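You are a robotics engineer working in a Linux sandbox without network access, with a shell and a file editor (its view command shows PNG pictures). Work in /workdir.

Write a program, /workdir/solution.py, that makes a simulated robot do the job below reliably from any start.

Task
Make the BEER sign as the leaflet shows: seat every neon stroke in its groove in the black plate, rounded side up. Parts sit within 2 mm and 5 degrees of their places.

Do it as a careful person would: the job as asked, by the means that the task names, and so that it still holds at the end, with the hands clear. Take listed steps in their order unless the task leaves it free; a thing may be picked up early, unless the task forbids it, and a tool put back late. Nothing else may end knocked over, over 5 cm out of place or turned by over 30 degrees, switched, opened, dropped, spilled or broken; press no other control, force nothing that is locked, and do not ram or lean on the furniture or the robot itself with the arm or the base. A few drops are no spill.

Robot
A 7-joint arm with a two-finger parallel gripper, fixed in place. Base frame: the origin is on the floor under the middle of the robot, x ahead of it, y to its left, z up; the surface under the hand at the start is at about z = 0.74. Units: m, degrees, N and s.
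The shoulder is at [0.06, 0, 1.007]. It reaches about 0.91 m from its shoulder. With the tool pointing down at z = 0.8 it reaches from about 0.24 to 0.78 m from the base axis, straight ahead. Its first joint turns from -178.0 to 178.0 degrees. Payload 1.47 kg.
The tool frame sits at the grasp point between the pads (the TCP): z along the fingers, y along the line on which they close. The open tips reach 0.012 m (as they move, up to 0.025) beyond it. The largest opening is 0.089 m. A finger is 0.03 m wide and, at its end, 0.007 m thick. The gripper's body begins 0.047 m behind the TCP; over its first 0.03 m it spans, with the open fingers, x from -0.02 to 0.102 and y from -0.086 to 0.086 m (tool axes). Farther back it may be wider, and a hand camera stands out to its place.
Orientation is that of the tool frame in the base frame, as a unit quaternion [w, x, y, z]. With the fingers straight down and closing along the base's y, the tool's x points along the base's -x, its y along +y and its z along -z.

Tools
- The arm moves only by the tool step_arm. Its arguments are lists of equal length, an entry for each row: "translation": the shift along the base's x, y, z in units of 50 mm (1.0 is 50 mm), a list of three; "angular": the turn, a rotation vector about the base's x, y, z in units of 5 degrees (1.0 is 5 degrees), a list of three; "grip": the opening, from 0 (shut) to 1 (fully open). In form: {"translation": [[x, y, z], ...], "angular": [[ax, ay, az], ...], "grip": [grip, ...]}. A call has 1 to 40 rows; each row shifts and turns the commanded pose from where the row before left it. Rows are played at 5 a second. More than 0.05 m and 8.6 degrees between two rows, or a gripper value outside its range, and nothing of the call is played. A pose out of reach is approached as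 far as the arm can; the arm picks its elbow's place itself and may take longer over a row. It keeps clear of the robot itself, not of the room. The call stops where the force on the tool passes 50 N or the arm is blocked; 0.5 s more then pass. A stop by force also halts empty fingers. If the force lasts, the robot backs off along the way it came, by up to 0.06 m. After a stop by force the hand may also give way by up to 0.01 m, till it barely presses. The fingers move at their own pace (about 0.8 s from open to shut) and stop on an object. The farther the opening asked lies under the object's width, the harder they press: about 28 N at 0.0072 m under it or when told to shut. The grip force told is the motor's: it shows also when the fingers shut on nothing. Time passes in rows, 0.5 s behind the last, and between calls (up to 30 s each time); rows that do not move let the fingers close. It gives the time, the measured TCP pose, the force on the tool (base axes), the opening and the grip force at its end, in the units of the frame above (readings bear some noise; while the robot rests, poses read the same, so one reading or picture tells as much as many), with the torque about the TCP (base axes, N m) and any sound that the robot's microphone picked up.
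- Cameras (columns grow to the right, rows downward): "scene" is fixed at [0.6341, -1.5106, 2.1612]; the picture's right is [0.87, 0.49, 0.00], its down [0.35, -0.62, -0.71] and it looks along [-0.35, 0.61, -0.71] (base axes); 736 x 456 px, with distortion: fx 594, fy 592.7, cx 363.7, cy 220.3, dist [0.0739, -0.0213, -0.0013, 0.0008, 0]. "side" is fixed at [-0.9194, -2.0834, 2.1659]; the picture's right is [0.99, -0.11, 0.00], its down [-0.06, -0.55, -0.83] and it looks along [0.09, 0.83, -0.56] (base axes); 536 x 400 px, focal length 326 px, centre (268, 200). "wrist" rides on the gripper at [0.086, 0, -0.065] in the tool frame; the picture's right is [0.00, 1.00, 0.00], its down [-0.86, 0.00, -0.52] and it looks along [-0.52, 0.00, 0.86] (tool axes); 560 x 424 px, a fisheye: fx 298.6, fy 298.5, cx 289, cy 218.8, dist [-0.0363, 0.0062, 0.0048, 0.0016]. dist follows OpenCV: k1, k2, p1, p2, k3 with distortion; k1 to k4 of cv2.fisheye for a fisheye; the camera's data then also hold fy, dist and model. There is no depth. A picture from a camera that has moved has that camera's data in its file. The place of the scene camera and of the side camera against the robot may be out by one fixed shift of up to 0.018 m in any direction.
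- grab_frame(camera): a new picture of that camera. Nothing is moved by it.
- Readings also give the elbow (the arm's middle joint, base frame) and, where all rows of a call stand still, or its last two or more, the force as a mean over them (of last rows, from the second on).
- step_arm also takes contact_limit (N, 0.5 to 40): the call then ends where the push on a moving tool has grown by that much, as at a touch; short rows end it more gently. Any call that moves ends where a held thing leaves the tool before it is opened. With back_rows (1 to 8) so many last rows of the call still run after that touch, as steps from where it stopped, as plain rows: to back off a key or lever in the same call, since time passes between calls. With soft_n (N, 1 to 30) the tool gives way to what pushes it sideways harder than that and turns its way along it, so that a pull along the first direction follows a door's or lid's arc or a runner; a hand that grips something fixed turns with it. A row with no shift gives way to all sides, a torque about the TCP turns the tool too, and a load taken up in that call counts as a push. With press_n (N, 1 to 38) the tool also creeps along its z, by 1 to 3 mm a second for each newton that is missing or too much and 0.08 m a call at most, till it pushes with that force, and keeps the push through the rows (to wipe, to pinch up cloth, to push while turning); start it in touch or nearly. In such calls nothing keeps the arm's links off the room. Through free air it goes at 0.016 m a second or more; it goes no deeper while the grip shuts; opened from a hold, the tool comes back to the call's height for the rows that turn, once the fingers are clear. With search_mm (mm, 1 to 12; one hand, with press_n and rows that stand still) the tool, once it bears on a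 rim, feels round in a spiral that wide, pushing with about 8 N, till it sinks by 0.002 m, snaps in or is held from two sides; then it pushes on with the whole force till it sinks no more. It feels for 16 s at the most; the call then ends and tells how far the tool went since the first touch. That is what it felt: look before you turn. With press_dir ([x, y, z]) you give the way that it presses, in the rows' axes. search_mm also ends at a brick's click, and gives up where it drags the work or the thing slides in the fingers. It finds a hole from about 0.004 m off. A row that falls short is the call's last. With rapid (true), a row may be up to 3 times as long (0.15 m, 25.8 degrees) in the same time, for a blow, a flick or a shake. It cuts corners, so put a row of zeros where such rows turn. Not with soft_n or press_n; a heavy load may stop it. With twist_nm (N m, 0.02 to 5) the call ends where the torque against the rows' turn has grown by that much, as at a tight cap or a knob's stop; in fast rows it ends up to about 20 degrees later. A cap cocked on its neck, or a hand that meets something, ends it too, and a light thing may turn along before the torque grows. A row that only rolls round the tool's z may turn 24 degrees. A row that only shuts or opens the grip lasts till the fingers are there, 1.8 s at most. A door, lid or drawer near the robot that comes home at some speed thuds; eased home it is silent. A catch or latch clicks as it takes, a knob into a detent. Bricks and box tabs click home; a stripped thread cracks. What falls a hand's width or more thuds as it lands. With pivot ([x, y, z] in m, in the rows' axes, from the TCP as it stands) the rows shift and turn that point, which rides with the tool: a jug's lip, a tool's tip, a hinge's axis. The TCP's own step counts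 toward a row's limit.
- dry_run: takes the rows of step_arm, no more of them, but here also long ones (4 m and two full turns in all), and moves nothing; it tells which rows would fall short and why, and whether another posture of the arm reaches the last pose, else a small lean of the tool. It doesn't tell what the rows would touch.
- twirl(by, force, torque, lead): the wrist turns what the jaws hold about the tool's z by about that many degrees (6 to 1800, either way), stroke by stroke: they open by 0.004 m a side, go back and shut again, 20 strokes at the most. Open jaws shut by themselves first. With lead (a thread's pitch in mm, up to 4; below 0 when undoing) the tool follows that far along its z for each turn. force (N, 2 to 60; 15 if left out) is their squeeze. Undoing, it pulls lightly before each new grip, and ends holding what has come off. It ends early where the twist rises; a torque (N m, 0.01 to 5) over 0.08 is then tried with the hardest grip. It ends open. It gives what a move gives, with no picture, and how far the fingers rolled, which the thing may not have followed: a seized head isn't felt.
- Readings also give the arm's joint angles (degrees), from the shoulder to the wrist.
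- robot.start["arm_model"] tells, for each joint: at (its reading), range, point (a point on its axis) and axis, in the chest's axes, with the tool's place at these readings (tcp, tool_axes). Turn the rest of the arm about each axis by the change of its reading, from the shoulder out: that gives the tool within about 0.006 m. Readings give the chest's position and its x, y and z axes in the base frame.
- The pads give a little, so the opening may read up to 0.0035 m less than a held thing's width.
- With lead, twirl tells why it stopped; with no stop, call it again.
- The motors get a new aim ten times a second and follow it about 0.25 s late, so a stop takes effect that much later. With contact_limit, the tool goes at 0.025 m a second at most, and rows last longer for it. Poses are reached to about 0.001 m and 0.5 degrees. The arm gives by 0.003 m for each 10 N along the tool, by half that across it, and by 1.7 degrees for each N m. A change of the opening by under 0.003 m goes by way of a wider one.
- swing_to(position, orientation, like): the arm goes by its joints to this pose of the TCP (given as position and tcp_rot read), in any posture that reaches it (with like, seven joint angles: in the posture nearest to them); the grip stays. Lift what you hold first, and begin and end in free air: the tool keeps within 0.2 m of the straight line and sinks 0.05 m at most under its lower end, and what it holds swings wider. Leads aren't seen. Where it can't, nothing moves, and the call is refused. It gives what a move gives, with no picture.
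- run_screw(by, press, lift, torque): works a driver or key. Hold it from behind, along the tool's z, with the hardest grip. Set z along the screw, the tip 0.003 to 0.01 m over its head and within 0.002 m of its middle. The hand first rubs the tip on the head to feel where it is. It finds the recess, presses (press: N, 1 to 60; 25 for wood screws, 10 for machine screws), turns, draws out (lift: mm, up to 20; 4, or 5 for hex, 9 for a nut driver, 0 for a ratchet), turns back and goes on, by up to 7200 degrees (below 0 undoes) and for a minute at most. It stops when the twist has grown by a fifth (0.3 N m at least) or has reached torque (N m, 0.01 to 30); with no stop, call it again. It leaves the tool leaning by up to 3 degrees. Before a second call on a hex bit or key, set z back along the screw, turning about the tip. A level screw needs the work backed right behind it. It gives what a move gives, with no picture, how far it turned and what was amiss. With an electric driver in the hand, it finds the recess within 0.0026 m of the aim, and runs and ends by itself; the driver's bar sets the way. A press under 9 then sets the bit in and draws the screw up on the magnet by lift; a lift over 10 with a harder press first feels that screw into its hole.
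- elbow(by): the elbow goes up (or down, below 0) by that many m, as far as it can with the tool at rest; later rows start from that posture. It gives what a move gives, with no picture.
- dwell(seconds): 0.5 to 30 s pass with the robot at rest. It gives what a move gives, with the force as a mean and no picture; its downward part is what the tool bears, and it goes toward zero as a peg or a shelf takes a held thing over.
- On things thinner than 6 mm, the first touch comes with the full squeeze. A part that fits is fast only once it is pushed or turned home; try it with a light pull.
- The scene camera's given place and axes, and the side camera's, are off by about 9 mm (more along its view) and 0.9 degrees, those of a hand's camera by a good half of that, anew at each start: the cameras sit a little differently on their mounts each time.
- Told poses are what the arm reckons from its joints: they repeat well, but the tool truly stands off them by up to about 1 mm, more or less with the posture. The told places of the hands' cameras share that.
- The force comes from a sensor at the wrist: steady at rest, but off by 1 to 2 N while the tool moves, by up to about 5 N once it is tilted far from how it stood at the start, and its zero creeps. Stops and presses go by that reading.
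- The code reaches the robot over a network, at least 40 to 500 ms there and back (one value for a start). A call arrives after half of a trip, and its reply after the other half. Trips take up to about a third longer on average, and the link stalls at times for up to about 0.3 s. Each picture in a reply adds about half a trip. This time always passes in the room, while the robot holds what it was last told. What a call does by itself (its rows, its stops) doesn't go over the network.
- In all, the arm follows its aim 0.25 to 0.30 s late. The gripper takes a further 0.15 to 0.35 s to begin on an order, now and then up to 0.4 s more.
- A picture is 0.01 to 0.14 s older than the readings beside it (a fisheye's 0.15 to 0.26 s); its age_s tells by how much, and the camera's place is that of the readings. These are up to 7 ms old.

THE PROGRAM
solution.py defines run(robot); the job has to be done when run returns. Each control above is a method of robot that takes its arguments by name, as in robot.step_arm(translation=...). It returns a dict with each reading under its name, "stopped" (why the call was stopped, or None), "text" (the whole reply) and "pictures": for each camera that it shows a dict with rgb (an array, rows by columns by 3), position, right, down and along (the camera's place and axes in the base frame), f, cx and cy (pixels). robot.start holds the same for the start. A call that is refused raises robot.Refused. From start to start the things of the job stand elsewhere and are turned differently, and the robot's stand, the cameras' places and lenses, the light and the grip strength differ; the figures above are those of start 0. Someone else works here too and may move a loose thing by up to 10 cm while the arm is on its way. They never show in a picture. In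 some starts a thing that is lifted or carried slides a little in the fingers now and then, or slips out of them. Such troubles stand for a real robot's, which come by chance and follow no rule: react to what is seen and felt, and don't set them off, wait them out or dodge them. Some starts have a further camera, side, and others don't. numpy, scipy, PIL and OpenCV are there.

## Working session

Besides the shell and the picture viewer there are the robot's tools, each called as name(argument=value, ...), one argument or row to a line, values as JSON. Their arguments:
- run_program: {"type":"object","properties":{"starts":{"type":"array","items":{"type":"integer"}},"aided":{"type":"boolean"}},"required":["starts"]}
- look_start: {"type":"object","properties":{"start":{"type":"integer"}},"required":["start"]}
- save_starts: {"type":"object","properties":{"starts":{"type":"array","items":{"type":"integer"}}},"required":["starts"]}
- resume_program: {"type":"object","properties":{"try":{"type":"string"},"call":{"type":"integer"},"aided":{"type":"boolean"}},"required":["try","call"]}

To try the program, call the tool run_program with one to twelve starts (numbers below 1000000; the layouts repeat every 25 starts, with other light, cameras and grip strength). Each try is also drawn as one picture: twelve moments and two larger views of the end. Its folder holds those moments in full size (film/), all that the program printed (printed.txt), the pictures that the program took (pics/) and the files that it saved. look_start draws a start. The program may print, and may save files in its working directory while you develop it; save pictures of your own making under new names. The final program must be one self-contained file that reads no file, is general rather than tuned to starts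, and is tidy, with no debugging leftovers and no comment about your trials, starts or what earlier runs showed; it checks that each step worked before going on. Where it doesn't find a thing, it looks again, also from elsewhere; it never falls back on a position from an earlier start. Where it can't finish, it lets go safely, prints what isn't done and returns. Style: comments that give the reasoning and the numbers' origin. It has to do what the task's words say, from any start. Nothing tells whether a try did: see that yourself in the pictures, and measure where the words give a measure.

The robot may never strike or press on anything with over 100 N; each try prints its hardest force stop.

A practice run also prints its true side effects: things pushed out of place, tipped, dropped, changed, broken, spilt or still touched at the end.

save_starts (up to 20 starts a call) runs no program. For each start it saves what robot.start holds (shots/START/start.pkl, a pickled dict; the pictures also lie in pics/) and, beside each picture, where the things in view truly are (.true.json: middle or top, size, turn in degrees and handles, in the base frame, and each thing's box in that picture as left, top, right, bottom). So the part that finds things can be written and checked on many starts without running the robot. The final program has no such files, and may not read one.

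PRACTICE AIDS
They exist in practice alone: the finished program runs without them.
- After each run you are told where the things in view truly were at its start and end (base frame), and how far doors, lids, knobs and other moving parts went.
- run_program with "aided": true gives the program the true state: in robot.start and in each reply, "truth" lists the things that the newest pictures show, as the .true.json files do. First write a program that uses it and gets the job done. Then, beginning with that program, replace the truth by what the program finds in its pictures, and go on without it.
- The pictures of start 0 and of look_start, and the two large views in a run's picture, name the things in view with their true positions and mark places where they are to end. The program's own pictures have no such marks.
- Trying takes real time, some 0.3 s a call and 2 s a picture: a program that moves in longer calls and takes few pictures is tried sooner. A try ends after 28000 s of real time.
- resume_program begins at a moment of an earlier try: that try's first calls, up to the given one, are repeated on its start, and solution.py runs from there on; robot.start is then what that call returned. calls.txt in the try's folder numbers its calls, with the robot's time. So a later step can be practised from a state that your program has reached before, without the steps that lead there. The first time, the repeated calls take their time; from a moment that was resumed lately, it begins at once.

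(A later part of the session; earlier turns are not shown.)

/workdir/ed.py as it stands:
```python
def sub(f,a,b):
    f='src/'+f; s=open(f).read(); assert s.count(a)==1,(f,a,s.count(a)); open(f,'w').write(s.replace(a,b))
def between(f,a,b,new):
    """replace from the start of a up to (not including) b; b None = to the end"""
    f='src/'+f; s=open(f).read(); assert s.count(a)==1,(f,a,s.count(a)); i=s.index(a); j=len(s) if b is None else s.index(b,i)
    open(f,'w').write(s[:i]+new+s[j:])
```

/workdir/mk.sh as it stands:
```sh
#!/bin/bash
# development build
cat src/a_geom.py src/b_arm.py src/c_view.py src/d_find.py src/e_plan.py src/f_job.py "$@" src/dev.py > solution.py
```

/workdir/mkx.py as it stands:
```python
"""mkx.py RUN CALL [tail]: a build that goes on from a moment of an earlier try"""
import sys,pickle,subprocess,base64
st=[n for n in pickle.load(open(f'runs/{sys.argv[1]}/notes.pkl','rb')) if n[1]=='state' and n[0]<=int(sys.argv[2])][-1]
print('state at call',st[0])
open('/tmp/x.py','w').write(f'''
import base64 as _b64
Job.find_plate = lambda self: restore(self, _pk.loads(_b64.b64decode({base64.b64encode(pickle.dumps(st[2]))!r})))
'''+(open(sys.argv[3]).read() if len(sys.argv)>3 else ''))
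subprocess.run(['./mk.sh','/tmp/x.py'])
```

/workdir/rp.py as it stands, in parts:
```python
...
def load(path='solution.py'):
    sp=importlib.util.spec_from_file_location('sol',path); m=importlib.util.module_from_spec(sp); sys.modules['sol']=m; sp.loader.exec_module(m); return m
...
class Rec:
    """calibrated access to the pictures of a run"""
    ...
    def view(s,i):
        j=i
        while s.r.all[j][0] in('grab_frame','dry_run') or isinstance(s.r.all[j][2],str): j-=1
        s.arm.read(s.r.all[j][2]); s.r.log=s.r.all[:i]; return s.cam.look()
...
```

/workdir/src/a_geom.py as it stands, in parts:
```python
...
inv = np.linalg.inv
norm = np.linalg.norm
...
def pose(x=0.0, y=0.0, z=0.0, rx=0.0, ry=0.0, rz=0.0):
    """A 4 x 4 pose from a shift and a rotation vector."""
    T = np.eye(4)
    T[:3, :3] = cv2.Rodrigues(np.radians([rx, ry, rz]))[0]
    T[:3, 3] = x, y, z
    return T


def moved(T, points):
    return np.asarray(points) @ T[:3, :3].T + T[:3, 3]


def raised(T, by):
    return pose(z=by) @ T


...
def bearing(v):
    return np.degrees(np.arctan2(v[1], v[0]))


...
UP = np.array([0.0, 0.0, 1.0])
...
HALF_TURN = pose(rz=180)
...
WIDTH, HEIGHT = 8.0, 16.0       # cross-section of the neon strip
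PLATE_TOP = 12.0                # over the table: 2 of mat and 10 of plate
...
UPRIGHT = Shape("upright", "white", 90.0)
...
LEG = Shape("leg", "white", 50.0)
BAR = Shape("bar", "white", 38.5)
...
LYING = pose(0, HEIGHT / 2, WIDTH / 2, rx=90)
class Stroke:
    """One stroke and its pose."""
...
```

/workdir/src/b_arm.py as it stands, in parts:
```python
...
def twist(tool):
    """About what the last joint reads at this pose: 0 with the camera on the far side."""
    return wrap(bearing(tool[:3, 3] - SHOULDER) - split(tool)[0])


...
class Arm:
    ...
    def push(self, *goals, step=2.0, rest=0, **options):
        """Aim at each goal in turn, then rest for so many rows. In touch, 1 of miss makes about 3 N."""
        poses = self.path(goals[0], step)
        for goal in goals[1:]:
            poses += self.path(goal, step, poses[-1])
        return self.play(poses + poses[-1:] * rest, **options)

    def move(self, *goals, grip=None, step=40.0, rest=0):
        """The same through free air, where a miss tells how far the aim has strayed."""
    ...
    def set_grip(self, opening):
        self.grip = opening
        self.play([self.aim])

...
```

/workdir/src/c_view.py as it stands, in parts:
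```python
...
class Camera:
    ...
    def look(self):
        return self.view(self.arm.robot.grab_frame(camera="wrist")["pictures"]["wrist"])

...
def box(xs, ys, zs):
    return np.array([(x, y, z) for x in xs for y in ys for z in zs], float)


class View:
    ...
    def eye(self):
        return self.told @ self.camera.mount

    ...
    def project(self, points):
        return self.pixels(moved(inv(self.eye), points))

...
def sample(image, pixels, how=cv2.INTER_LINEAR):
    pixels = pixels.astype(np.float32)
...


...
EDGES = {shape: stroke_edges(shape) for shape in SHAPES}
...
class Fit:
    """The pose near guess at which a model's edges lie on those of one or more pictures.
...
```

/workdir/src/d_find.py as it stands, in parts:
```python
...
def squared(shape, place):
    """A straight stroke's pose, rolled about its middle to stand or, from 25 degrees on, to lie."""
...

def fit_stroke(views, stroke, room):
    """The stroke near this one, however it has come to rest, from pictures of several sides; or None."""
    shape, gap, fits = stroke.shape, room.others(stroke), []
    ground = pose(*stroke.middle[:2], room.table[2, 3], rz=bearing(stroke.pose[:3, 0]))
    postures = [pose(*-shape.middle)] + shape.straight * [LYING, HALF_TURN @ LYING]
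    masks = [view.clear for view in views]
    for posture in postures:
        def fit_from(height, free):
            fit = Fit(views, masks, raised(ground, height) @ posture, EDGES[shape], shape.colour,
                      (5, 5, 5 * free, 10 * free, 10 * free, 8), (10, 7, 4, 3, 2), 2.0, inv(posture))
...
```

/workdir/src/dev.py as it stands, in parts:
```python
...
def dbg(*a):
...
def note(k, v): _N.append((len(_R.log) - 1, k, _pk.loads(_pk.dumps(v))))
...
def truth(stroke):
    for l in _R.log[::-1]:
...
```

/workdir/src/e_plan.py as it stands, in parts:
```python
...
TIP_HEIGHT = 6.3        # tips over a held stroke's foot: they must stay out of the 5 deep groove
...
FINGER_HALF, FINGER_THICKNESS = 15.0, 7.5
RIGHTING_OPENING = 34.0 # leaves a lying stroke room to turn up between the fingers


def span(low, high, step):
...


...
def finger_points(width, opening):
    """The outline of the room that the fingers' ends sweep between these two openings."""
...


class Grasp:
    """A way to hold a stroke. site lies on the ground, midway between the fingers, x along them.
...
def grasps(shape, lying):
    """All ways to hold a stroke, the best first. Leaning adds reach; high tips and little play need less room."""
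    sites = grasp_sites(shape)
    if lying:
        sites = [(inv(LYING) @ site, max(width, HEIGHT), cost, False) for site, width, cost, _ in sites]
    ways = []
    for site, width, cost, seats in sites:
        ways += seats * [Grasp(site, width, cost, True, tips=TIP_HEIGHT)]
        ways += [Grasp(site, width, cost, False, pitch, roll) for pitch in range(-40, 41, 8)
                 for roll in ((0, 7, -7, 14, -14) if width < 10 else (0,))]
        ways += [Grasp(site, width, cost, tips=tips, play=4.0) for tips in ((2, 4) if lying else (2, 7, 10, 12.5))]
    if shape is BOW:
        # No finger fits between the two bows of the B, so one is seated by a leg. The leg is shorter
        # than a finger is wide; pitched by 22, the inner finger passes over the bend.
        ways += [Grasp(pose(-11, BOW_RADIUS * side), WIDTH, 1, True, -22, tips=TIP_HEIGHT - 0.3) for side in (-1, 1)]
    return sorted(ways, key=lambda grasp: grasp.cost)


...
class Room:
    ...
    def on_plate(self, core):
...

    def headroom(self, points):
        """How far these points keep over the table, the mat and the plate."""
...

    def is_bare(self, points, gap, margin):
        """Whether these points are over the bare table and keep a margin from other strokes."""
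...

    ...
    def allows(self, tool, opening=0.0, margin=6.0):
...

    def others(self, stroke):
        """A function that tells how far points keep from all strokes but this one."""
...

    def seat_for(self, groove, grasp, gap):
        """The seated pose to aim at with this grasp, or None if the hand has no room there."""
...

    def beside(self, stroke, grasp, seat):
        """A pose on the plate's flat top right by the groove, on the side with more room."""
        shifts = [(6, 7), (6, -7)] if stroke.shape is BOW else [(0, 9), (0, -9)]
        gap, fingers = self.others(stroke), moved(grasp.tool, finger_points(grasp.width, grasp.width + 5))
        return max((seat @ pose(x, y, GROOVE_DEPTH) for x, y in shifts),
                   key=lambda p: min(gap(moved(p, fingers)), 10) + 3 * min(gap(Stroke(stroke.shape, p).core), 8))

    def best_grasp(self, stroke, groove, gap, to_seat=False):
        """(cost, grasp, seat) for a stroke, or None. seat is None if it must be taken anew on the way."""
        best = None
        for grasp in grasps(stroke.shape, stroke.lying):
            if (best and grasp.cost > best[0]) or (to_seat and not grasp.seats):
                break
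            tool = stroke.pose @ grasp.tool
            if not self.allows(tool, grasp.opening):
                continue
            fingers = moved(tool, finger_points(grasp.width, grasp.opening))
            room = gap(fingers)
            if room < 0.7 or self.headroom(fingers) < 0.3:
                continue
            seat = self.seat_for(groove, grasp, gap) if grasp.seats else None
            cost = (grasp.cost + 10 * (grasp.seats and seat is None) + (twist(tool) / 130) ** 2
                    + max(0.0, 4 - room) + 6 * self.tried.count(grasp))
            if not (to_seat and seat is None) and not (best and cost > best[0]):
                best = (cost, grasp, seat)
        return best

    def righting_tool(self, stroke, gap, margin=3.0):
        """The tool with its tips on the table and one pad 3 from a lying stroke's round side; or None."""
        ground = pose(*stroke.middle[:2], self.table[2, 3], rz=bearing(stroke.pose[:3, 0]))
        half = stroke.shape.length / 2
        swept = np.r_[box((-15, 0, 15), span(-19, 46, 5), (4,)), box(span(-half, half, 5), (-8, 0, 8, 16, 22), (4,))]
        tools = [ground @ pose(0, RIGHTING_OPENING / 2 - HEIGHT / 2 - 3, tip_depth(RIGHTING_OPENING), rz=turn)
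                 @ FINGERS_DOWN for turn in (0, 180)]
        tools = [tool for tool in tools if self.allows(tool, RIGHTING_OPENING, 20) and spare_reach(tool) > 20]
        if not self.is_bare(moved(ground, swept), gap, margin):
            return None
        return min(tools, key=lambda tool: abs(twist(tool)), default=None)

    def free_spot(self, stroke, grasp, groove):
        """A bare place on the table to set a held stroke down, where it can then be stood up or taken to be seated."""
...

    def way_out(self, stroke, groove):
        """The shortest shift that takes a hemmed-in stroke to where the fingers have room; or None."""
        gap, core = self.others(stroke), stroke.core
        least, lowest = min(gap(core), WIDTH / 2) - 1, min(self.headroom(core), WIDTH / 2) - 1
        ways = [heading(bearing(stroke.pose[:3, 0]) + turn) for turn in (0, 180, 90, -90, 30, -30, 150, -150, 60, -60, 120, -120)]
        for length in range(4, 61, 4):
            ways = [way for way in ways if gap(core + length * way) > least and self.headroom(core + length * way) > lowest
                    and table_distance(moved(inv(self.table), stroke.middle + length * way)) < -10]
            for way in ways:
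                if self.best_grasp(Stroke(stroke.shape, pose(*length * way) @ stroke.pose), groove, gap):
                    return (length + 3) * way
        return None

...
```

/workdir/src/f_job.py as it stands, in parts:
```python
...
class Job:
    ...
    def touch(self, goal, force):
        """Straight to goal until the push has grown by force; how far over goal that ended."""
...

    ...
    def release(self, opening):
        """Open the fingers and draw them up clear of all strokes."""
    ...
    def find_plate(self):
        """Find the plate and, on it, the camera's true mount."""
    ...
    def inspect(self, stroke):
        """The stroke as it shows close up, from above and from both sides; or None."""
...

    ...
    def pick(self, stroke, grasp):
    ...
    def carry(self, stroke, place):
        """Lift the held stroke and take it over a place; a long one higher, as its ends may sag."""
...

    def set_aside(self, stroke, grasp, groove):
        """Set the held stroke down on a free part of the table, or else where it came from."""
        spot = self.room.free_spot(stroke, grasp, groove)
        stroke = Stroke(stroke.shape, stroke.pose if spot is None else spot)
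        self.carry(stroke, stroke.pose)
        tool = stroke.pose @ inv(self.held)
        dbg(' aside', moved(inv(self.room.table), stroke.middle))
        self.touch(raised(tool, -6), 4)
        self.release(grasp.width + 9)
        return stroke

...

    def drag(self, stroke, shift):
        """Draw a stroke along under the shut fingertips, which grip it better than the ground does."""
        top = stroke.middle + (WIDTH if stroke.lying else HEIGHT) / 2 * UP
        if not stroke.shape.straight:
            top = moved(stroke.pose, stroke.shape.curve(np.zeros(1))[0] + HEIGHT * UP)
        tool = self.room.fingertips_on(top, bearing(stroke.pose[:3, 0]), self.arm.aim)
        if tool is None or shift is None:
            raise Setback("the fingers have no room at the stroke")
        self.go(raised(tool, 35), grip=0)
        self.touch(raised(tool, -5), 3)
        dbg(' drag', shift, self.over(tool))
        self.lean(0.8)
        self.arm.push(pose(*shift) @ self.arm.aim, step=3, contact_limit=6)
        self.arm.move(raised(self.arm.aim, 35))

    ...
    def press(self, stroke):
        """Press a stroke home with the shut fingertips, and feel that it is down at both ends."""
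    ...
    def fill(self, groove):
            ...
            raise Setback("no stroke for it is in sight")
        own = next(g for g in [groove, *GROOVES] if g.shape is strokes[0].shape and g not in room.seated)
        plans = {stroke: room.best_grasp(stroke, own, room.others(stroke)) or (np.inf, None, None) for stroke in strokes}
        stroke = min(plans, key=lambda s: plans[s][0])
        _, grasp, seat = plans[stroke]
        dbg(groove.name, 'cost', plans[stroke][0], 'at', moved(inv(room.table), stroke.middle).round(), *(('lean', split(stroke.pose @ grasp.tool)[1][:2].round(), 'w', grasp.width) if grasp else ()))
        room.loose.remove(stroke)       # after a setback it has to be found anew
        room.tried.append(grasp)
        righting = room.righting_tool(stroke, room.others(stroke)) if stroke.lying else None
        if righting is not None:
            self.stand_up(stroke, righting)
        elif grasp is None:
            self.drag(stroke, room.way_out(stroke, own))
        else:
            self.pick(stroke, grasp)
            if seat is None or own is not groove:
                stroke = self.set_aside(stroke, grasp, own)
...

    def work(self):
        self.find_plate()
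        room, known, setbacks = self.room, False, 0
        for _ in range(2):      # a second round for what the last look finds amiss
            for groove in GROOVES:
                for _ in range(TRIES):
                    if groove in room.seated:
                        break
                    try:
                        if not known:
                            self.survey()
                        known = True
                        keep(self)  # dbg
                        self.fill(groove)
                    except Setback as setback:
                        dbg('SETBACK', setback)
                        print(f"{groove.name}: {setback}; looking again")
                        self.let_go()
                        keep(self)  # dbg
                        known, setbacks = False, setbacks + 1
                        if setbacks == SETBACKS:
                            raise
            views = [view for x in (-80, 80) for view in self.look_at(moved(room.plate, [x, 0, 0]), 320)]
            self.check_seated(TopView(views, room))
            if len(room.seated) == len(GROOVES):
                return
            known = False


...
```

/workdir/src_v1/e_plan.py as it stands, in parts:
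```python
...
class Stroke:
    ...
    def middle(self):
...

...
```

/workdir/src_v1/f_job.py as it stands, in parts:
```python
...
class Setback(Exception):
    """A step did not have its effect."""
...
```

```bash
cd /workdir && ./lg $(ls runs | tail -1) | cut -c1-150
```

```text
[7] == bar 6.5 A end [12.01 1.78] [0.1 0.6 0] tilt 0 0 moved 7.19
[17] == bar 8 A end [10.66 6.08] [-1.1 0.6 6.9] tilt 76 90 moved 5.34
[24] == bar 9.5 A end [11.19 5.88] [-1.6 1.2 6.9] tilt 79 90 moved 3.11
[31] == bar 6.5 B end [11.06 5.68] [-1.7 -1.1 4.3] tilt 99 90 moved 5.83
[38] == bar 8 B end [13.33 2.98] [-0.2 0.3 0.3] tilt 90 90 moved 5.83
[45] == bar 9.5 B end [12.63 5.98] [-1.3 0 5.3] tilt 76 90 moved 5.34
[52] == leg 6.5 A end [10.38 2.38] [0.3 0.3 0.6] tilt 0 0 moved 6.44
[62] == leg 8 A end [10.72 2.18] [0.5 0.1 0.6] tilt 41 90 moved -5.1
[69] == leg 9.5 A end [10.48 4.68] [-1.3 0.9 6.7] tilt 90 90 moved 2.14
[76] == leg 6.5 B end [11.38 5.88] [-4.4 0.6 7.9] tilt 91 90 moved 4.11
[83] == leg 8 B end [12.55 2.88] [0.2 0.8 0.3] tilt 0 0 moved 8.06
[93] == leg 9.5 B end [12.22 2.88] [0.5 1 -0.2] tilt 0 0 moved 5.25
[100] == upright 6.5 A end [10.03 3.08] [1.8 -0.2 3.5] tilt 119 90 moved 7.81
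[107] == upright 8 A end [10.17 6.18] [-0.3 -0.8 8.2] tilt 77 90 moved 4.11
[114] == upright 9.5 A end [11.17 5.38] [-1.2 -0.2 7.5] tilt 90 90 moved 1.97
[121] == upright 6.5 B end [10.91 5.78] [2.5 -0.9 4.3] tilt 94 90 moved 6.08
[128] == upright 8 B end [12.16 5.68] [2.1 -0.5 3.2] tilt 91 90 moved 5.1
[135] == upright 9.5 B end [13.2 3.08] [0.3 0 0.3] tilt 0 0 moved 7.06
[145] == line 6.5 A end [10.7 1.98] [0.3 0.1 0.3] tilt 0 0 moved 7.98
 [154] stopped in row 4: the held thing left the tool; the commanded pose is now the measured one
[155] == line 8 A end [9.54 5.88] [0.1 4 10.2] tilt 85 90 moved 4.06
[162] == line 9.5 A end [10.48 5.58] [-2 4.2 9.8] tilt 90 90 moved 3.99
[169] == line 6.5 B end [11.8 5.78] [2.8 -0.5 4.4] tilt 90 90 moved 6.06
[176] == line 8 B end [13.61 3.58] [0.5 0.1 0.8] tilt 90 90 moved 6.06
[183] == line 9.5 B end [13.49 3.68] [0.7 -0.1 0.5] tilt 90 90 moved 4.98
Not done: upright of the B, upright of the first E, upright of the second E, upright of the R, upper bow of the B, lower bow of the B, bow of the R, l
```

```bash
cd /workdir && cat > x_right5.py <<'EOF'
def _work(self):
    self.find_plate(); room, arm = self.room, self.arm
    L = []
    for shape, x, y, ax in ((BAR, 577.5, -265.1, (-0.2, -0.98)), (LEG, 475.8, -229.9, (0.18, -0.98)), (UPRIGHT, 472.7, 257.7, (0.18, 0.98)), (BAR, 454.4, -409.8, (0.87, -0.5)), (UPRIGHT, 682.8, 258.1, (0.91, 0.42))):
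        s = Stroke(shape, pose(x, y, room.table[2, 3], rz=bearing(ax)) @ LYING); s.support = 0.5
        room.loose.remove(min((o for o in room.loose if o.shape is shape), key=lambda o: norm(o.middle - s.middle)))
        L.append(s)
    room.loose += L
    for s, edge in zip(L, (pose(160, rz=-90), pose(0, -143, rz=180), pose(-160, rz=90), pose(0, -143, rz=180), pose(0, -143, rz=180))):
        room.loose.remove(s)
        edge = room.plate @ edge
        gs = [Grasp(inv(LYING) @ t, HEIGHT, 0, tips=1.0, play=5) for t in (np.eye(4), HALF_TURN)]
        g = min((g for g in gs if room.allows(s.pose @ g.tool, 21)), key=lambda g: max(abs(twist(edge @ LYING @ g.tool)), abs(twist(s.pose @ g.tool))))
        self.pick(s, g)
        place = edge @ pose(y=-3) @ LYING
        self.carry(s, place)
        def rep(w):
            self.camera.look(); t = truth(Stroke(s.shape, place))
            dbg(' ', w, 'tool', (moved(inv(edge), arm.tool[:3, 3]) - 24.9 * UP)[1:], 'op', arm.opening, arm.force, 'true', moved(inv(edge), 1000 * np.array(t[1]))[1:], t[3])
        tool = place @ inv(self.held)
        arm.move(raised(tool, 6)); h = self.touch(raised(tool, -3), 3) - 3
        dbg('==', s.shape.name, h)
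        P = lambda a: pose(*((a + 3) * edge[:3, 1] + h * UP)) @ tool
        arm.holding = False; arm.set_grip(21); rep('open')
        for a in (0, 2, 4):
            arm.push(P(a), step=1, rest=2); rep(a)
        arm.grip = 15; arm.push(P(6), step=1, rest=4); rep(6)
        arm.push(P(7.5), step=1, rest=1); arm.set_grip(0); rep('shut')
        arm.move(raised(P(7.5), 4), raised(P(30), 4), step=5)
        self.touch(raised(P(30), -8), 3); rep('down')
        self.release(17); arm.move(arm.aim, rest=1); rep('end')
        if s is not L[-1]:
            t = raised(P(30), -9); arm.move(raised(t, 12)); self.touch(t, 4); arm.set_grip(0)
            self.held = inv(arm.tool) @ edge @ pose(0, 30, -12); back = s.pose @ inv(LYING)
            self.carry(s, back); self.touch(raised(back @ inv(self.held), -3), 3); self.release(24)
Job.work = _work
EOF
python3 mkx.py 011_start3 43 x_right5.py
```

```text
state at call 43
```

resume_program(
  try="012_start3",
  call=209,
  aided=true,
)

```text
start 3: the program ran to its end; ended at 767 s after 120 calls; force stops 0; side effects: none; picture: runs/017_start3/film.png
truly, at the start (base frame, m): white neon upright middle [0.34, 0.231, 0.748], turned -172.0 degrees; white neon upright middle [0.412, 0.29, 0.748], turned -97.0 degrees; white neon upright middle [0.479, 0.257, 0.748], turned -99.0 degrees; white neon upright middle [0.681, 0.262, 0.748], turned 25.0 degrees; white neon bow middle [0.541, 0.238, 0.748], turned 159.0 degrees; white neon bow middle [0.403, 0.379, 0.748], turned 125.0 degrees; white neon bow middle [0.565, -0.372, 0.748], turned 26.0 degrees; short white neon bar middle [0.357, -0.303, 0.748], turned -36.0 degrees; short white neon bar middle [0.35, -0.241, 0.748], turned 51.0 degrees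; short white neon bar middle [0.452, -0.413, 0.748], turned -30.0 degrees; short white neon bar middle [0.278, -0.106, 0.748], turned 155.0 degrees; short white neon bar middle [0.58, -0.265, 0.748], turned -102.0 degrees; short white neon bar middle [0.421, -0.231, 0.748], turned 101.0 degrees; white neon leg middle [0.473, -0.23, 0.748], turned -80.0 degrees; long blue neon line middle [0.472, 0.182, 0.748], turned -3.0 degrees; long blue neon line middle [0.269, -0.294, 0.748], turned 86.0 degrees
truly, at the end (base frame, m): white neon upright middle [0.34, 0.231, 0.748], turned -172.0 degrees; white neon upright middle [0.412, 0.29, 0.748], turned -97.0 degrees; white neon upright middle [0.683, 0.258, 0.744], turned 25.0 degrees; white neon bow middle [0.403, 0.379, 0.748], turned 125.0 degrees; white neon bow middle [0.565, -0.372, 0.748], turned 26.0 degrees; short white neon bar middle [0.357, -0.303, 0.748], turned -36.0 degrees; short white neon bar middle [0.35, -0.241, 0.748], turned 51.0 degrees; short white neon bar middle [0.379, -0.186, 0.752], turned 33.0 degrees; short white neon bar middle [0.278, -0.106, 0.748], turned 155.0 degrees; short white neon bar middle [0.575, -0.264, 0.748], turned -101.0 degrees; short white neon bar middle [0.421, -0.231, 0.748], turned 101.0 degrees; white neon leg middle [0.475, -0.239, 0.748], turned -81.0 degrees; long blue neon line middle [0.473, 0.193, 0.744], turned -3.0 degrees; long blue neon line middle [0.269, -0.294, 0.748], turned 86.0 degrees; orange neon arc middle [0.55, 0.411, 0.748], turned 143.0 degrees; orange neon arc middle [0.494, -0.503, 0.748], turned -23.0 degrees
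```

```bash
cd /workdir && ./lg $(ls runs | tail -1) | cut -c1-150
```

```text
[2] look [-0.3 -0.18 0.24 0.16] 0.98 0.94
[5] grip 15.6 16.0 [0.32 0.26 -0.28 0.07 -0.09 0.15]
[9] == bar -0.21
[11] open tool [-2.73 1.06] op 20.7 [0.35 0.26 0.29] true [-2.53 3.96] 90
[13] 0 tool [-0.53 0.96] op 20.7 [0.47 0.47 -0.04] true [-2.53 3.96] 90
[15] 2 tool [1.67 0.76] op 20.7 [0.47 0.45 0.38] true [-0.53 3.96] 90
[17] 4 tool [3.77 0.86] op 20.7 [0.27 0.47 0.41] true [5.47 -2.04] 0
[19] 6 tool [5.67 0.96] op 14.7 [0.54 0.49 0.46] true [5.47 -2.04] 0
[22] shut tool [7.77 0.86] op 7.1 [0.32 0.34 0.38] true [6.47 -2.04] 13
[25] down tool [29.67 -1.04] op 7.1 [-0.1 0.6 1] true [28.47 -4.04] 13
[29] end tool [29.68 21.56] op 17.3 [0.27 0.55 0.24] true [27.47 -4.04] 0
[39] look [-5.94 -1.74 -1.27 0.18] 0.57 0.06
[42] grip 15.6 16.0 [-0.43 0.96 0.62 -0.01 0.16 0.13]
[46] == leg -0.07
[48] open tool [-2.27 0.3] op 20.7 [0.09 0.04 0.05] true [-1.98 3.9] 90
[50] 0 tool [-0.07 0.4] op 20.7 [0.11 0.22 0.15] true [-1.98 3.9] 90
[52] 2 tool [2.03 0.4] op 20.7 [0.2 0.53 0.13] true [5.01 -2.1] 0
[54] 4 tool [4.23 0.4] op 20.7 [0.34 0.44 0.45] true [5.01 -2.1] 0
[56] 6 tool [5.73 0.4] op 14.7 [0.33 0.34 -0.08] true [5.01 -2.1] 0
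[59] shut tool [7.83 0.49] op 7.6 [0.36 0.59 0.4] true [7.01 -2.1] 12
[62] down tool [30.33 -1.72] op 7.6 [-0.2 0.7 0.3] true [29.01 -4.11] 12
[66] end tool [30.44 21.08] op 17.7 [0.06 0.23 -0.07] true [27.01 -4.11] 0
[76] look [0.25 -0.28 0.22 0.09] 0.96 0.8
[79] grip 15.6 16.0 [-0.04 0.29 0.32 0.16 -0.01 0.04]
[83] == upright 0.12
[85] open tool [-3.37 0.89] op 20.7 [0.66 0.12 0.34] true [-3.47 3.99] 90
[87] 0 tool [-0.07 0.79] op 20.7 [0.18 0.56 0.44] true [-2.47 3.99] 90
[89] 2 tool [2.23 0.79] op 20.7 [0.31 0.65 0.22] true [4.53 -2.01] 0
[91] 4 tool [4.03 0.99] op 20.7 [0.53 0.47 0.37] true [4.53 -2.01] 0
[93] 6 tool [6.43 0.99] op 15.6 [0.9 0.09 0.4] true [4.53 -2.01] 0
[96] shut tool [7.43 0.79] op 7.1 [0.68 0.31 0.26] true [6.53 -2.01] 12
[99] down tool [30.23 -0.01] op 7.1 [0.1 0.6 -0.1] true [29.53 -2.01] 12
[103] end tool [30.12 21.19] op 17.3 [0.71 0.5 -0.14] true [27.53 -4.01] 0
[113] look [-0.13 0.37 -0.28 -0.07] 0.94 0.75
[116] grip 15.6 16.0 [-0.38 0.09 0.52 0.22 -0.06 -0.01]
 [118] stopped in row 19: the held thing left the tool; the commanded pose is now the measured one
Stopped: the stroke slipped out of the fingers
Not done: upright of the B, upright of the first E, upright of the second E, upright of the R, upper bow of the B, lower bow of the B, bow of the R, l
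```

```bash
cd /workdir && ./mk.sh && cat > t16.py <<'EOF'
from rp import *
S=load(); from numpy.linalg import inv
AX=[((685,255),(0.9,0.43)),((577,-265),(-0.2,-0.98)),((475,-230),(0.18,-0.98)),((472,257),(0.18,0.98)),((452,-412),(0.87,-0.5))]
def uneven(views,T,shape):
    z=np.arange(1.5,11.6,0.5); x=np.linspace(-0.4,0.4,20)*shape.length
    pts=S.moved(T,S.box(x,(4,),z)).reshape(len(x),len(z),3); out=[]
    for v in views:
        p=100*np.log(S.sample(v.rgb,v.project(pts)).mean((0,2))+25)
        c=z>=4.5; out.append(abs(p-np.polyval(np.polyfit(z[c],p[c],1),z))[(z>=2)&(z<=3.5)].mean())
    return np.array(out)
for run in ('012_start3','013_start3','014_start3'):
    R=Rec(S,run)
    for j,k,x in R.notes:
        if k!='fit3' or abs(x[1][2,2])>0.5: continue
        shape=[h for h in S.SHAPES if h.name==x[0]][0]; T=S.squared(shape,x[1]); m=S.Stroke(shape,T).middle
        ax=min(AX,key=lambda a:np.hypot(*(m[:2]-a[0])))[1]; flip=inv(S.LYING)@S.HALF_TURN@S.LYING
        wrong=T[:2,0]@ax<0
        if wrong: T=T@flip
        views=[R.view(i) for i in R.ids if 0<=j-i<=5]
        Ts=[S.Fit(views,[v.clear for v in views],t,S.EDGES[shape],shape.colour,(2,2,.01,.01,.01,3),(3,2),2.0,inv(S.LYING)).pose for t in (T,T@flip)]
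        print(run[:3],j,x[0],'W'*int(wrong),uneven(views,Ts[0],shape).round(1),uneven(views,Ts[1],shape).round(1))
EOF
python3 t16.py
```

```text
012 10 upright W [1.  1.3 2. ] [6.  2.1 3.4]
012 20 upright W [0.8 0.3 1.9] [6.  2.6 4.3]
012 30 upright  [0.6 0.5 0.9] [5.  1.8 5. ]
012 44 bar  [0.4 0.3 2. ] [8.5 1.  4. ]
012 54 bar  [0.9 0.7 1.8] [8.2 1.8 3.2]
012 64 bar  [0.6 0.9 2.1] [8.  1.3 3.2]
012 74 leg W [2.5 0.5 1.8] [5.3 4.7 3. ]
012 84 leg  [0.8 2.1 2.9] [6.4 1.9 3.5]
012 94 leg  [1.  1.5 3.1] [5.3 2.1 3.1]
012 108 upright  [1.9 1.  1. ] [8.4 1.6 3.5]
012 118 upright  [2.4 4.4 0.8] [8.9 1.  3.2]
012 128 upright  [2.6 3.1 0.4] [8.7 2.6 3.8]
012 142 bar  [0.7 1.3 3. ] [4.1 0.3 0.7]
012 152 bar  [0.7 0.3 2.3] [4.4 0.1 1.7]
012 162 bar  [1.5 0.1 2.8] [4.8 0.  1.8]
013 6 bar  [0.3 1.2 1. ] [7.  0.5 3.4]
013 25 bar  [0.6 0.7 2.2] [8.7 1.1 4. ]
013 44 leg  [0.6 3.5 1.6] [8.4 6.3 3.5]
013 63 leg  [0.8 0.4 0.8] [7.  5.7 4.5]
013 82 upright  [3.1 1.7 0.4] [7.3 2.  3.3]
013 101 upright  [1.1 0.2 0.6] [8.7 5.2 3.5]
013 120 bar  [1.8 2.3 2.6] [5.5 0.8 1.7]
013 139 bar  [1.  2.3 1.2] [6.3 0.7 4.8]
013 158 upright  [0.9 1.8 2.1] [5.1 2.  4.3]
014 6 bar  [0.8 1.3 1.7] [6.7 0.8 3.8]
014 26 bar  [1.1 0.2 1.2] [6.6 1.  4.2]
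014 52 leg  [2.9 2.3 1.1] [6.9 5.  3.5]
014 63 leg  [1.  2.8 1.6] [4.9 0.8 4.6]
014 74 leg  [0.9 1.9 1.7] [7.  4.1 3.8]
014 80 upright  [1.8 0.6 0.5] [8.6 2.9 5.8]
014 100 upright  [2.6 2.2 0.7] [6.5 1.  3.6]
014 120 upright  [2.8 0.3 1. ] [8.8 1.7 3.1]
014 127 bar  [1.  1.7 2.5] [4.1 0.4 2.1]
014 145 upright  [0.4 1.3 1.2] [4.8 2.1 4. ]
```

```bash
cd /workdir && cat ed.py && cp -r src src_v2 && cat > e1.py <<'EOF'
from ed import *
sub('e_plan.py', '''RIGHTING_OPENING = 34.0 # leaves a lying stroke room to turn up between the fingers
''', '''
# Frames on the plate's edge, y outwards, where a lying stroke can be rolled off.
BRINKS = ([pose(rz=turn) @ pose(along, 160) for turn in (90, -90) for along in (0, 35, -35)]
          + [pose(rz=turn + more) @ pose(y=143) for turn in (180, 0) for more in (0, 22, -22)])
''')
sub('e_plan.py', '''        sites = [(inv(LYING) @ site, max(width, HEIGHT), cost, False) for site, width, cost, _ in sites]''',
'''        sites = [(inv(LYING) @ site, max(width, HEIGHT), cost, width == WIDTH) for site, width, cost, _ in sites]''')
sub('e_plan.py', '''[Grasp(site, width, cost, True, tips=TIP_HEIGHT)]''', '''[Grasp(site, width, cost, True, tips=2.0 if lying else TIP_HEIGHT)]''')
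sub('e_plan.py', '''    def beside(self, stroke, grasp, seat):''', '''    def brink_for(self, shape, grasp, gap):
        """Where to lay a stroke that is to be stood up: its middle 3 inside the plate's edge; or None."""
        fingers = moved(LYING @ grasp.tool, finger_points(HEIGHT, HEIGHT + 5))
        lying, standing = Stroke(shape, pose(y=-3) @ LYING).core, Stroke(shape, pose(0, 5, -10)).core
        places = [brink @ pose(y=-3) @ LYING for brink in self.plate @ np.array(BRINKS)
                  if self.allows(brink @ LYING @ grasp.tool, grasp.opening, 15)
                  and gap(moved(brink, np.r_[fingers - [0, 3, 1], fingers + [0, 5, -1]])) > 1.5
                  and gap(moved(brink, np.r_[lying, standing])) > WIDTH and self.headroom(moved(brink, standing)) > 3]
        return min(places, key=lambda place: abs(twist(place @ grasp.tool)), default=None)

    def beside(self, stroke, grasp, seat):''')
sub('e_plan.py', '''            seat = self.seat_for(groove, grasp, gap) if grasp.seats else None
''', '''            seat = None
            if grasp.seats:
                seat = self.brink_for(stroke.shape, grasp, gap) if stroke.lying else self.seat_for(groove, grasp, gap)
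''')
between('e_plan.py', '    def righting_tool(', '    def way_out(', '''    def free_spot(self, stroke, held, opening, groove):
        """A bare place on the table to set a held stroke down, from where it can be taken on; or None."""
        spots = moved(self.table, box(span(-520, 520, 25), span(-160, 200, 25), (0,)))
        spots = spots[np.argsort(norm(spots - stroke.middle, axis=1) + 1.5 * norm(spots - self.plate[:3, 3], axis=1))]
        gap = self.others(stroke)
        own = np.r_[stroke.shape.line[::8], moved(inv(held), finger_points(opening - 9, opening))[::5]]
        for margin in (22, 8):
            for spot in spots:
                for turn in (0, 30, -30, 60, -60, 90, -90, 135, -135, 180):
                    there = Stroke(stroke.shape, pose(*spot, rz=bearing(stroke.pose[:3, 0]) + turn) @ stroke.posture)
                    if (self.is_bare(moved(there.pose, own), gap, margin) and self.allows(there.pose @ inv(held), opening)
                            and self.best_grasp(there, groove, gap, True)):
                        return there.pose
        return None

''')
between('f_job.py', '    def set_aside(', '    def drag(', '''    def set_aside(self, stroke, groove):
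        """Set the held stroke down on a free part of the table, or else where it came from."""
        opening = round(self.arm.opening) + 9
        spot = self.room.free_spot(stroke, self.held, opening, groove)
        stroke = Stroke(stroke.shape, stroke.pose if spot is None else spot)
        self.carry(stroke, stroke.pose)
        dbg(' aside', moved(inv(self.room.table), stroke.middle))
        self.touch(raised(stroke.pose @ inv(self.held), -6), 4)
        self.release(opening)
        return stroke

    def stand_up(self, stroke, grasp, place):
        """Turn a stroke that is held on its side into one that is held upright.

        It is laid on the plate's edge and eased over it, foot first. In the drop of 10 it turns
        on to its foot, 5 from the edge, and the outer finger keeps it from turning farther.
        """
        arm, tool = self.arm, raised(place @ grasp.tool, -1)
        self.carry(stroke, place)
        self.touch(raised(place @ inv(self.held), -3), 3)
        arm.holding = False
        arm.set_grip(HEIGHT + 5)
        arm.push(tool, pose(*-8 * place[:3, 2]) @ tool, step=1, rest=2)
        arm.set_grip(0)
        dbg(' stood', arm.opening)
        if abs(arm.opening - WIDTH) > 2:
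            raise Setback("the stroke did not come to stand")
        stroke = Stroke(stroke.shape, place @ inv(LYING) @ pose(0, 8, -10))
        self.held, arm.holding = inv(arm.tool) @ stroke.pose, True
        return stroke

''')
between('f_job.py', '        righting = room.righting_tool', '    def work(', '''        unsure = stroke.lying or grasp is None
        if grasp is None:
            self.drag(stroke, room.way_out(stroke, own))
        else:
            self.pick(stroke, grasp)
            if stroke.lying and seat is not None:
                stroke = self.set_aside(self.stand_up(stroke, grasp, seat), own)
            elif seat is None or own is not groove:
                stroke = self.set_aside(stroke, own)
            elif self.seat(stroke, grasp, seat):
                self.press(stroke)
                room.seated[groove], room.tried = stroke, []
                return
            else:
                self.set_aside(stroke, own)
                raise Setback("the stroke did not go in")
        if unsure:
            stroke = self.inspect(stroke)
            if stroke is None:
                raise Setback("the stroke is not where it was put")
        room.loose.append(stroke)

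''')
between('d_find.py', 'def fit_stroke(', '''    dbg('inspect\'''', '''def shading(views, stroke):
    """How far a lying stroke's flank near the foot differs from the rest: by 1.5 %, or 4 if that is the round side."""
    heights, lengths = np.arange(2, 11.6, 0.5), np.linspace(-0.4, 0.4, 20) * stroke.shape.length
    points = moved(stroke.pose, box(lengths, (WIDTH / 2,), heights)).reshape(len(lengths), -1, 3)
    flat, misses = heights >= 4.5, []
    for view in views:
        bright = 100 * np.log(sample(view.rgb, view.project(points)).mean((0, 2)) + 25)
        misses.append(bright - np.polyval(np.polyfit(heights[flat], bright[flat], 1), heights))
    return np.abs(misses)[:, heights < 4].mean()


def fit_stroke(views, stroke, room):
    """The stroke near this one, however it has come to rest, from pictures of several sides; or None."""
    shape, gap, fits = stroke.shape, room.others(stroke), []
    ground = pose(*stroke.middle[:2], room.table[2, 3], rz=bearing(stroke.pose[:3, 0]))
    postures = [pose(*-shape.middle)] + shape.straight * [LYING, HALF_TURN @ LYING]
    masks = [view.clear for view in views]
    for posture in postures:
        def fit_from(shift, free):
            fit = Fit(views, masks, ground @ pose(*shift) @ posture, EDGES[shape], shape.colour,
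                      (5, 5, 5 * free, 10 * free, 10 * free, 8), (10, 7, 4, 3, 2), 2.0, inv(posture))
            return fit, Stroke(shape, fit.pose).core

        for shift in box((0,), (0, 8, -8), (0, 2, PLATE_TOP)):      # flat on the table, the mat or the plate
            fit, core = fit_from(shift, 0.001)
            if abs(room.headroom(core) - WIDTH / 2) < 0.5 and gap(core) > 0:
                fit.merit += 0.05                                   # as it needs three unknowns fewer
                fits.append(fit)
        for shift in box((0,), (0,), range(0, 25, 6)):              # tilted, if something can hold it so
            fit, core = fit_from(shift, 1.0)
            if room.headroom(core) > -3 and gap(core) > 0 and (gap(core) < 8 or room.on_plate(core)):
                fits.append(fit)
    best = max(fits, key=lambda fit: fit.merit, default=None)
''')
sub('d_find.py', '''    note('fit3', (shape.name, best.pose))
    found = Stroke(shape, squared(shape, best.pose))
''', '''    found = {fit: Stroke(shape, squared(shape, fit.pose)) for fit in fits if fit.merit > best.merit - 0.2}
    if found[best].lying:       # its outline is nearly the same on either side
        best = max((fit for fit in found if found[fit].lying),
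                   key=lambda fit: fit.merit - 0.07 * shading(views, found[fit]))
    note('fit3', (shape.name, best.pose))
    found = found[best]
''')
EOF
python3 e1.py; ./mk.sh; python3 -c "import solution"; for r in 010_start1 010_start2 011_start3; do ./lg $r | grep cost | cut -c1-70 | awk 'NR%3==0'; echo; done
```

```text
def sub(f,a,b):
    f='src/'+f; s=open(f).read(); assert s.count(a)==1,(f,a,s.count(a)); open(f,'w').write(s.replace(a,b))
def between(f,a,b,new):
    """replace from the start of a up to (not including) b; b None = to the end"""
    f='src/'+f; s=open(f).read(); assert s.count(a)==1,(f,a,s.count(a)); i=s.index(a); j=len(s) if b is None else s.index(b,i)
    open(f,'w').write(s[:i]+new+s[j:])
[100] upright of the second E cost 0.43 at [-408 -80] lean [0 0] twist
[180] lower bow of the B cost 1.2 at [-384 81] lean [0 0] twist 59
[258] top bar of the first E cost 0.0 at [361 -56] lean [0 0] twist 2
[326] top bar of the second E cost 0.15 at [186 267] lean [0 0] twist 
[400] upper blue line cost 0.01 at [-229 60] lean [0 -0] twist 13
[484] lower orange arc cost 2.66 at [489 132] lean [0 -0] twist -142

[96] upright of the second E cost 0.1 at [-307 105] lean [0 -0] twist 
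[173] lower bow of the B cost 1.06 at [241 181] lean [0 0] twist 31
[249] top bar of the first E cost 0.0 at [431 144] lean [0 0] twist 6
[318] top bar of the second E cost 0.1 at [297 72] lean [0 0] twist 42
[389] upper blue line cost 0.03 at [200 -6] lean [0 0] twist -21
[513] lower orange arc cost 0.75 at [448 -92] lean [0 -0] twist -60

[101] upright of the second E cost 0.11 at [-309 -48 8] lean [0 0] w 8
[180] lower bow of the B cost 1.33 at [351 106 8] lean [0 0] w 10.7
[257] top bar of the first E cost 0.0 at [86 -184 8] lean [0 0] w 8.0
[326] top bar of the second E cost 0.12 at [212 -39 8] lean [0 0] w 8.
[400] upper blue line cost 0.04 at [-202 12 8] lean [0 0] w 8.0
[479] lower orange arc cost 0.83 at [-425 86 8] lean [0 0] w 8.8
```

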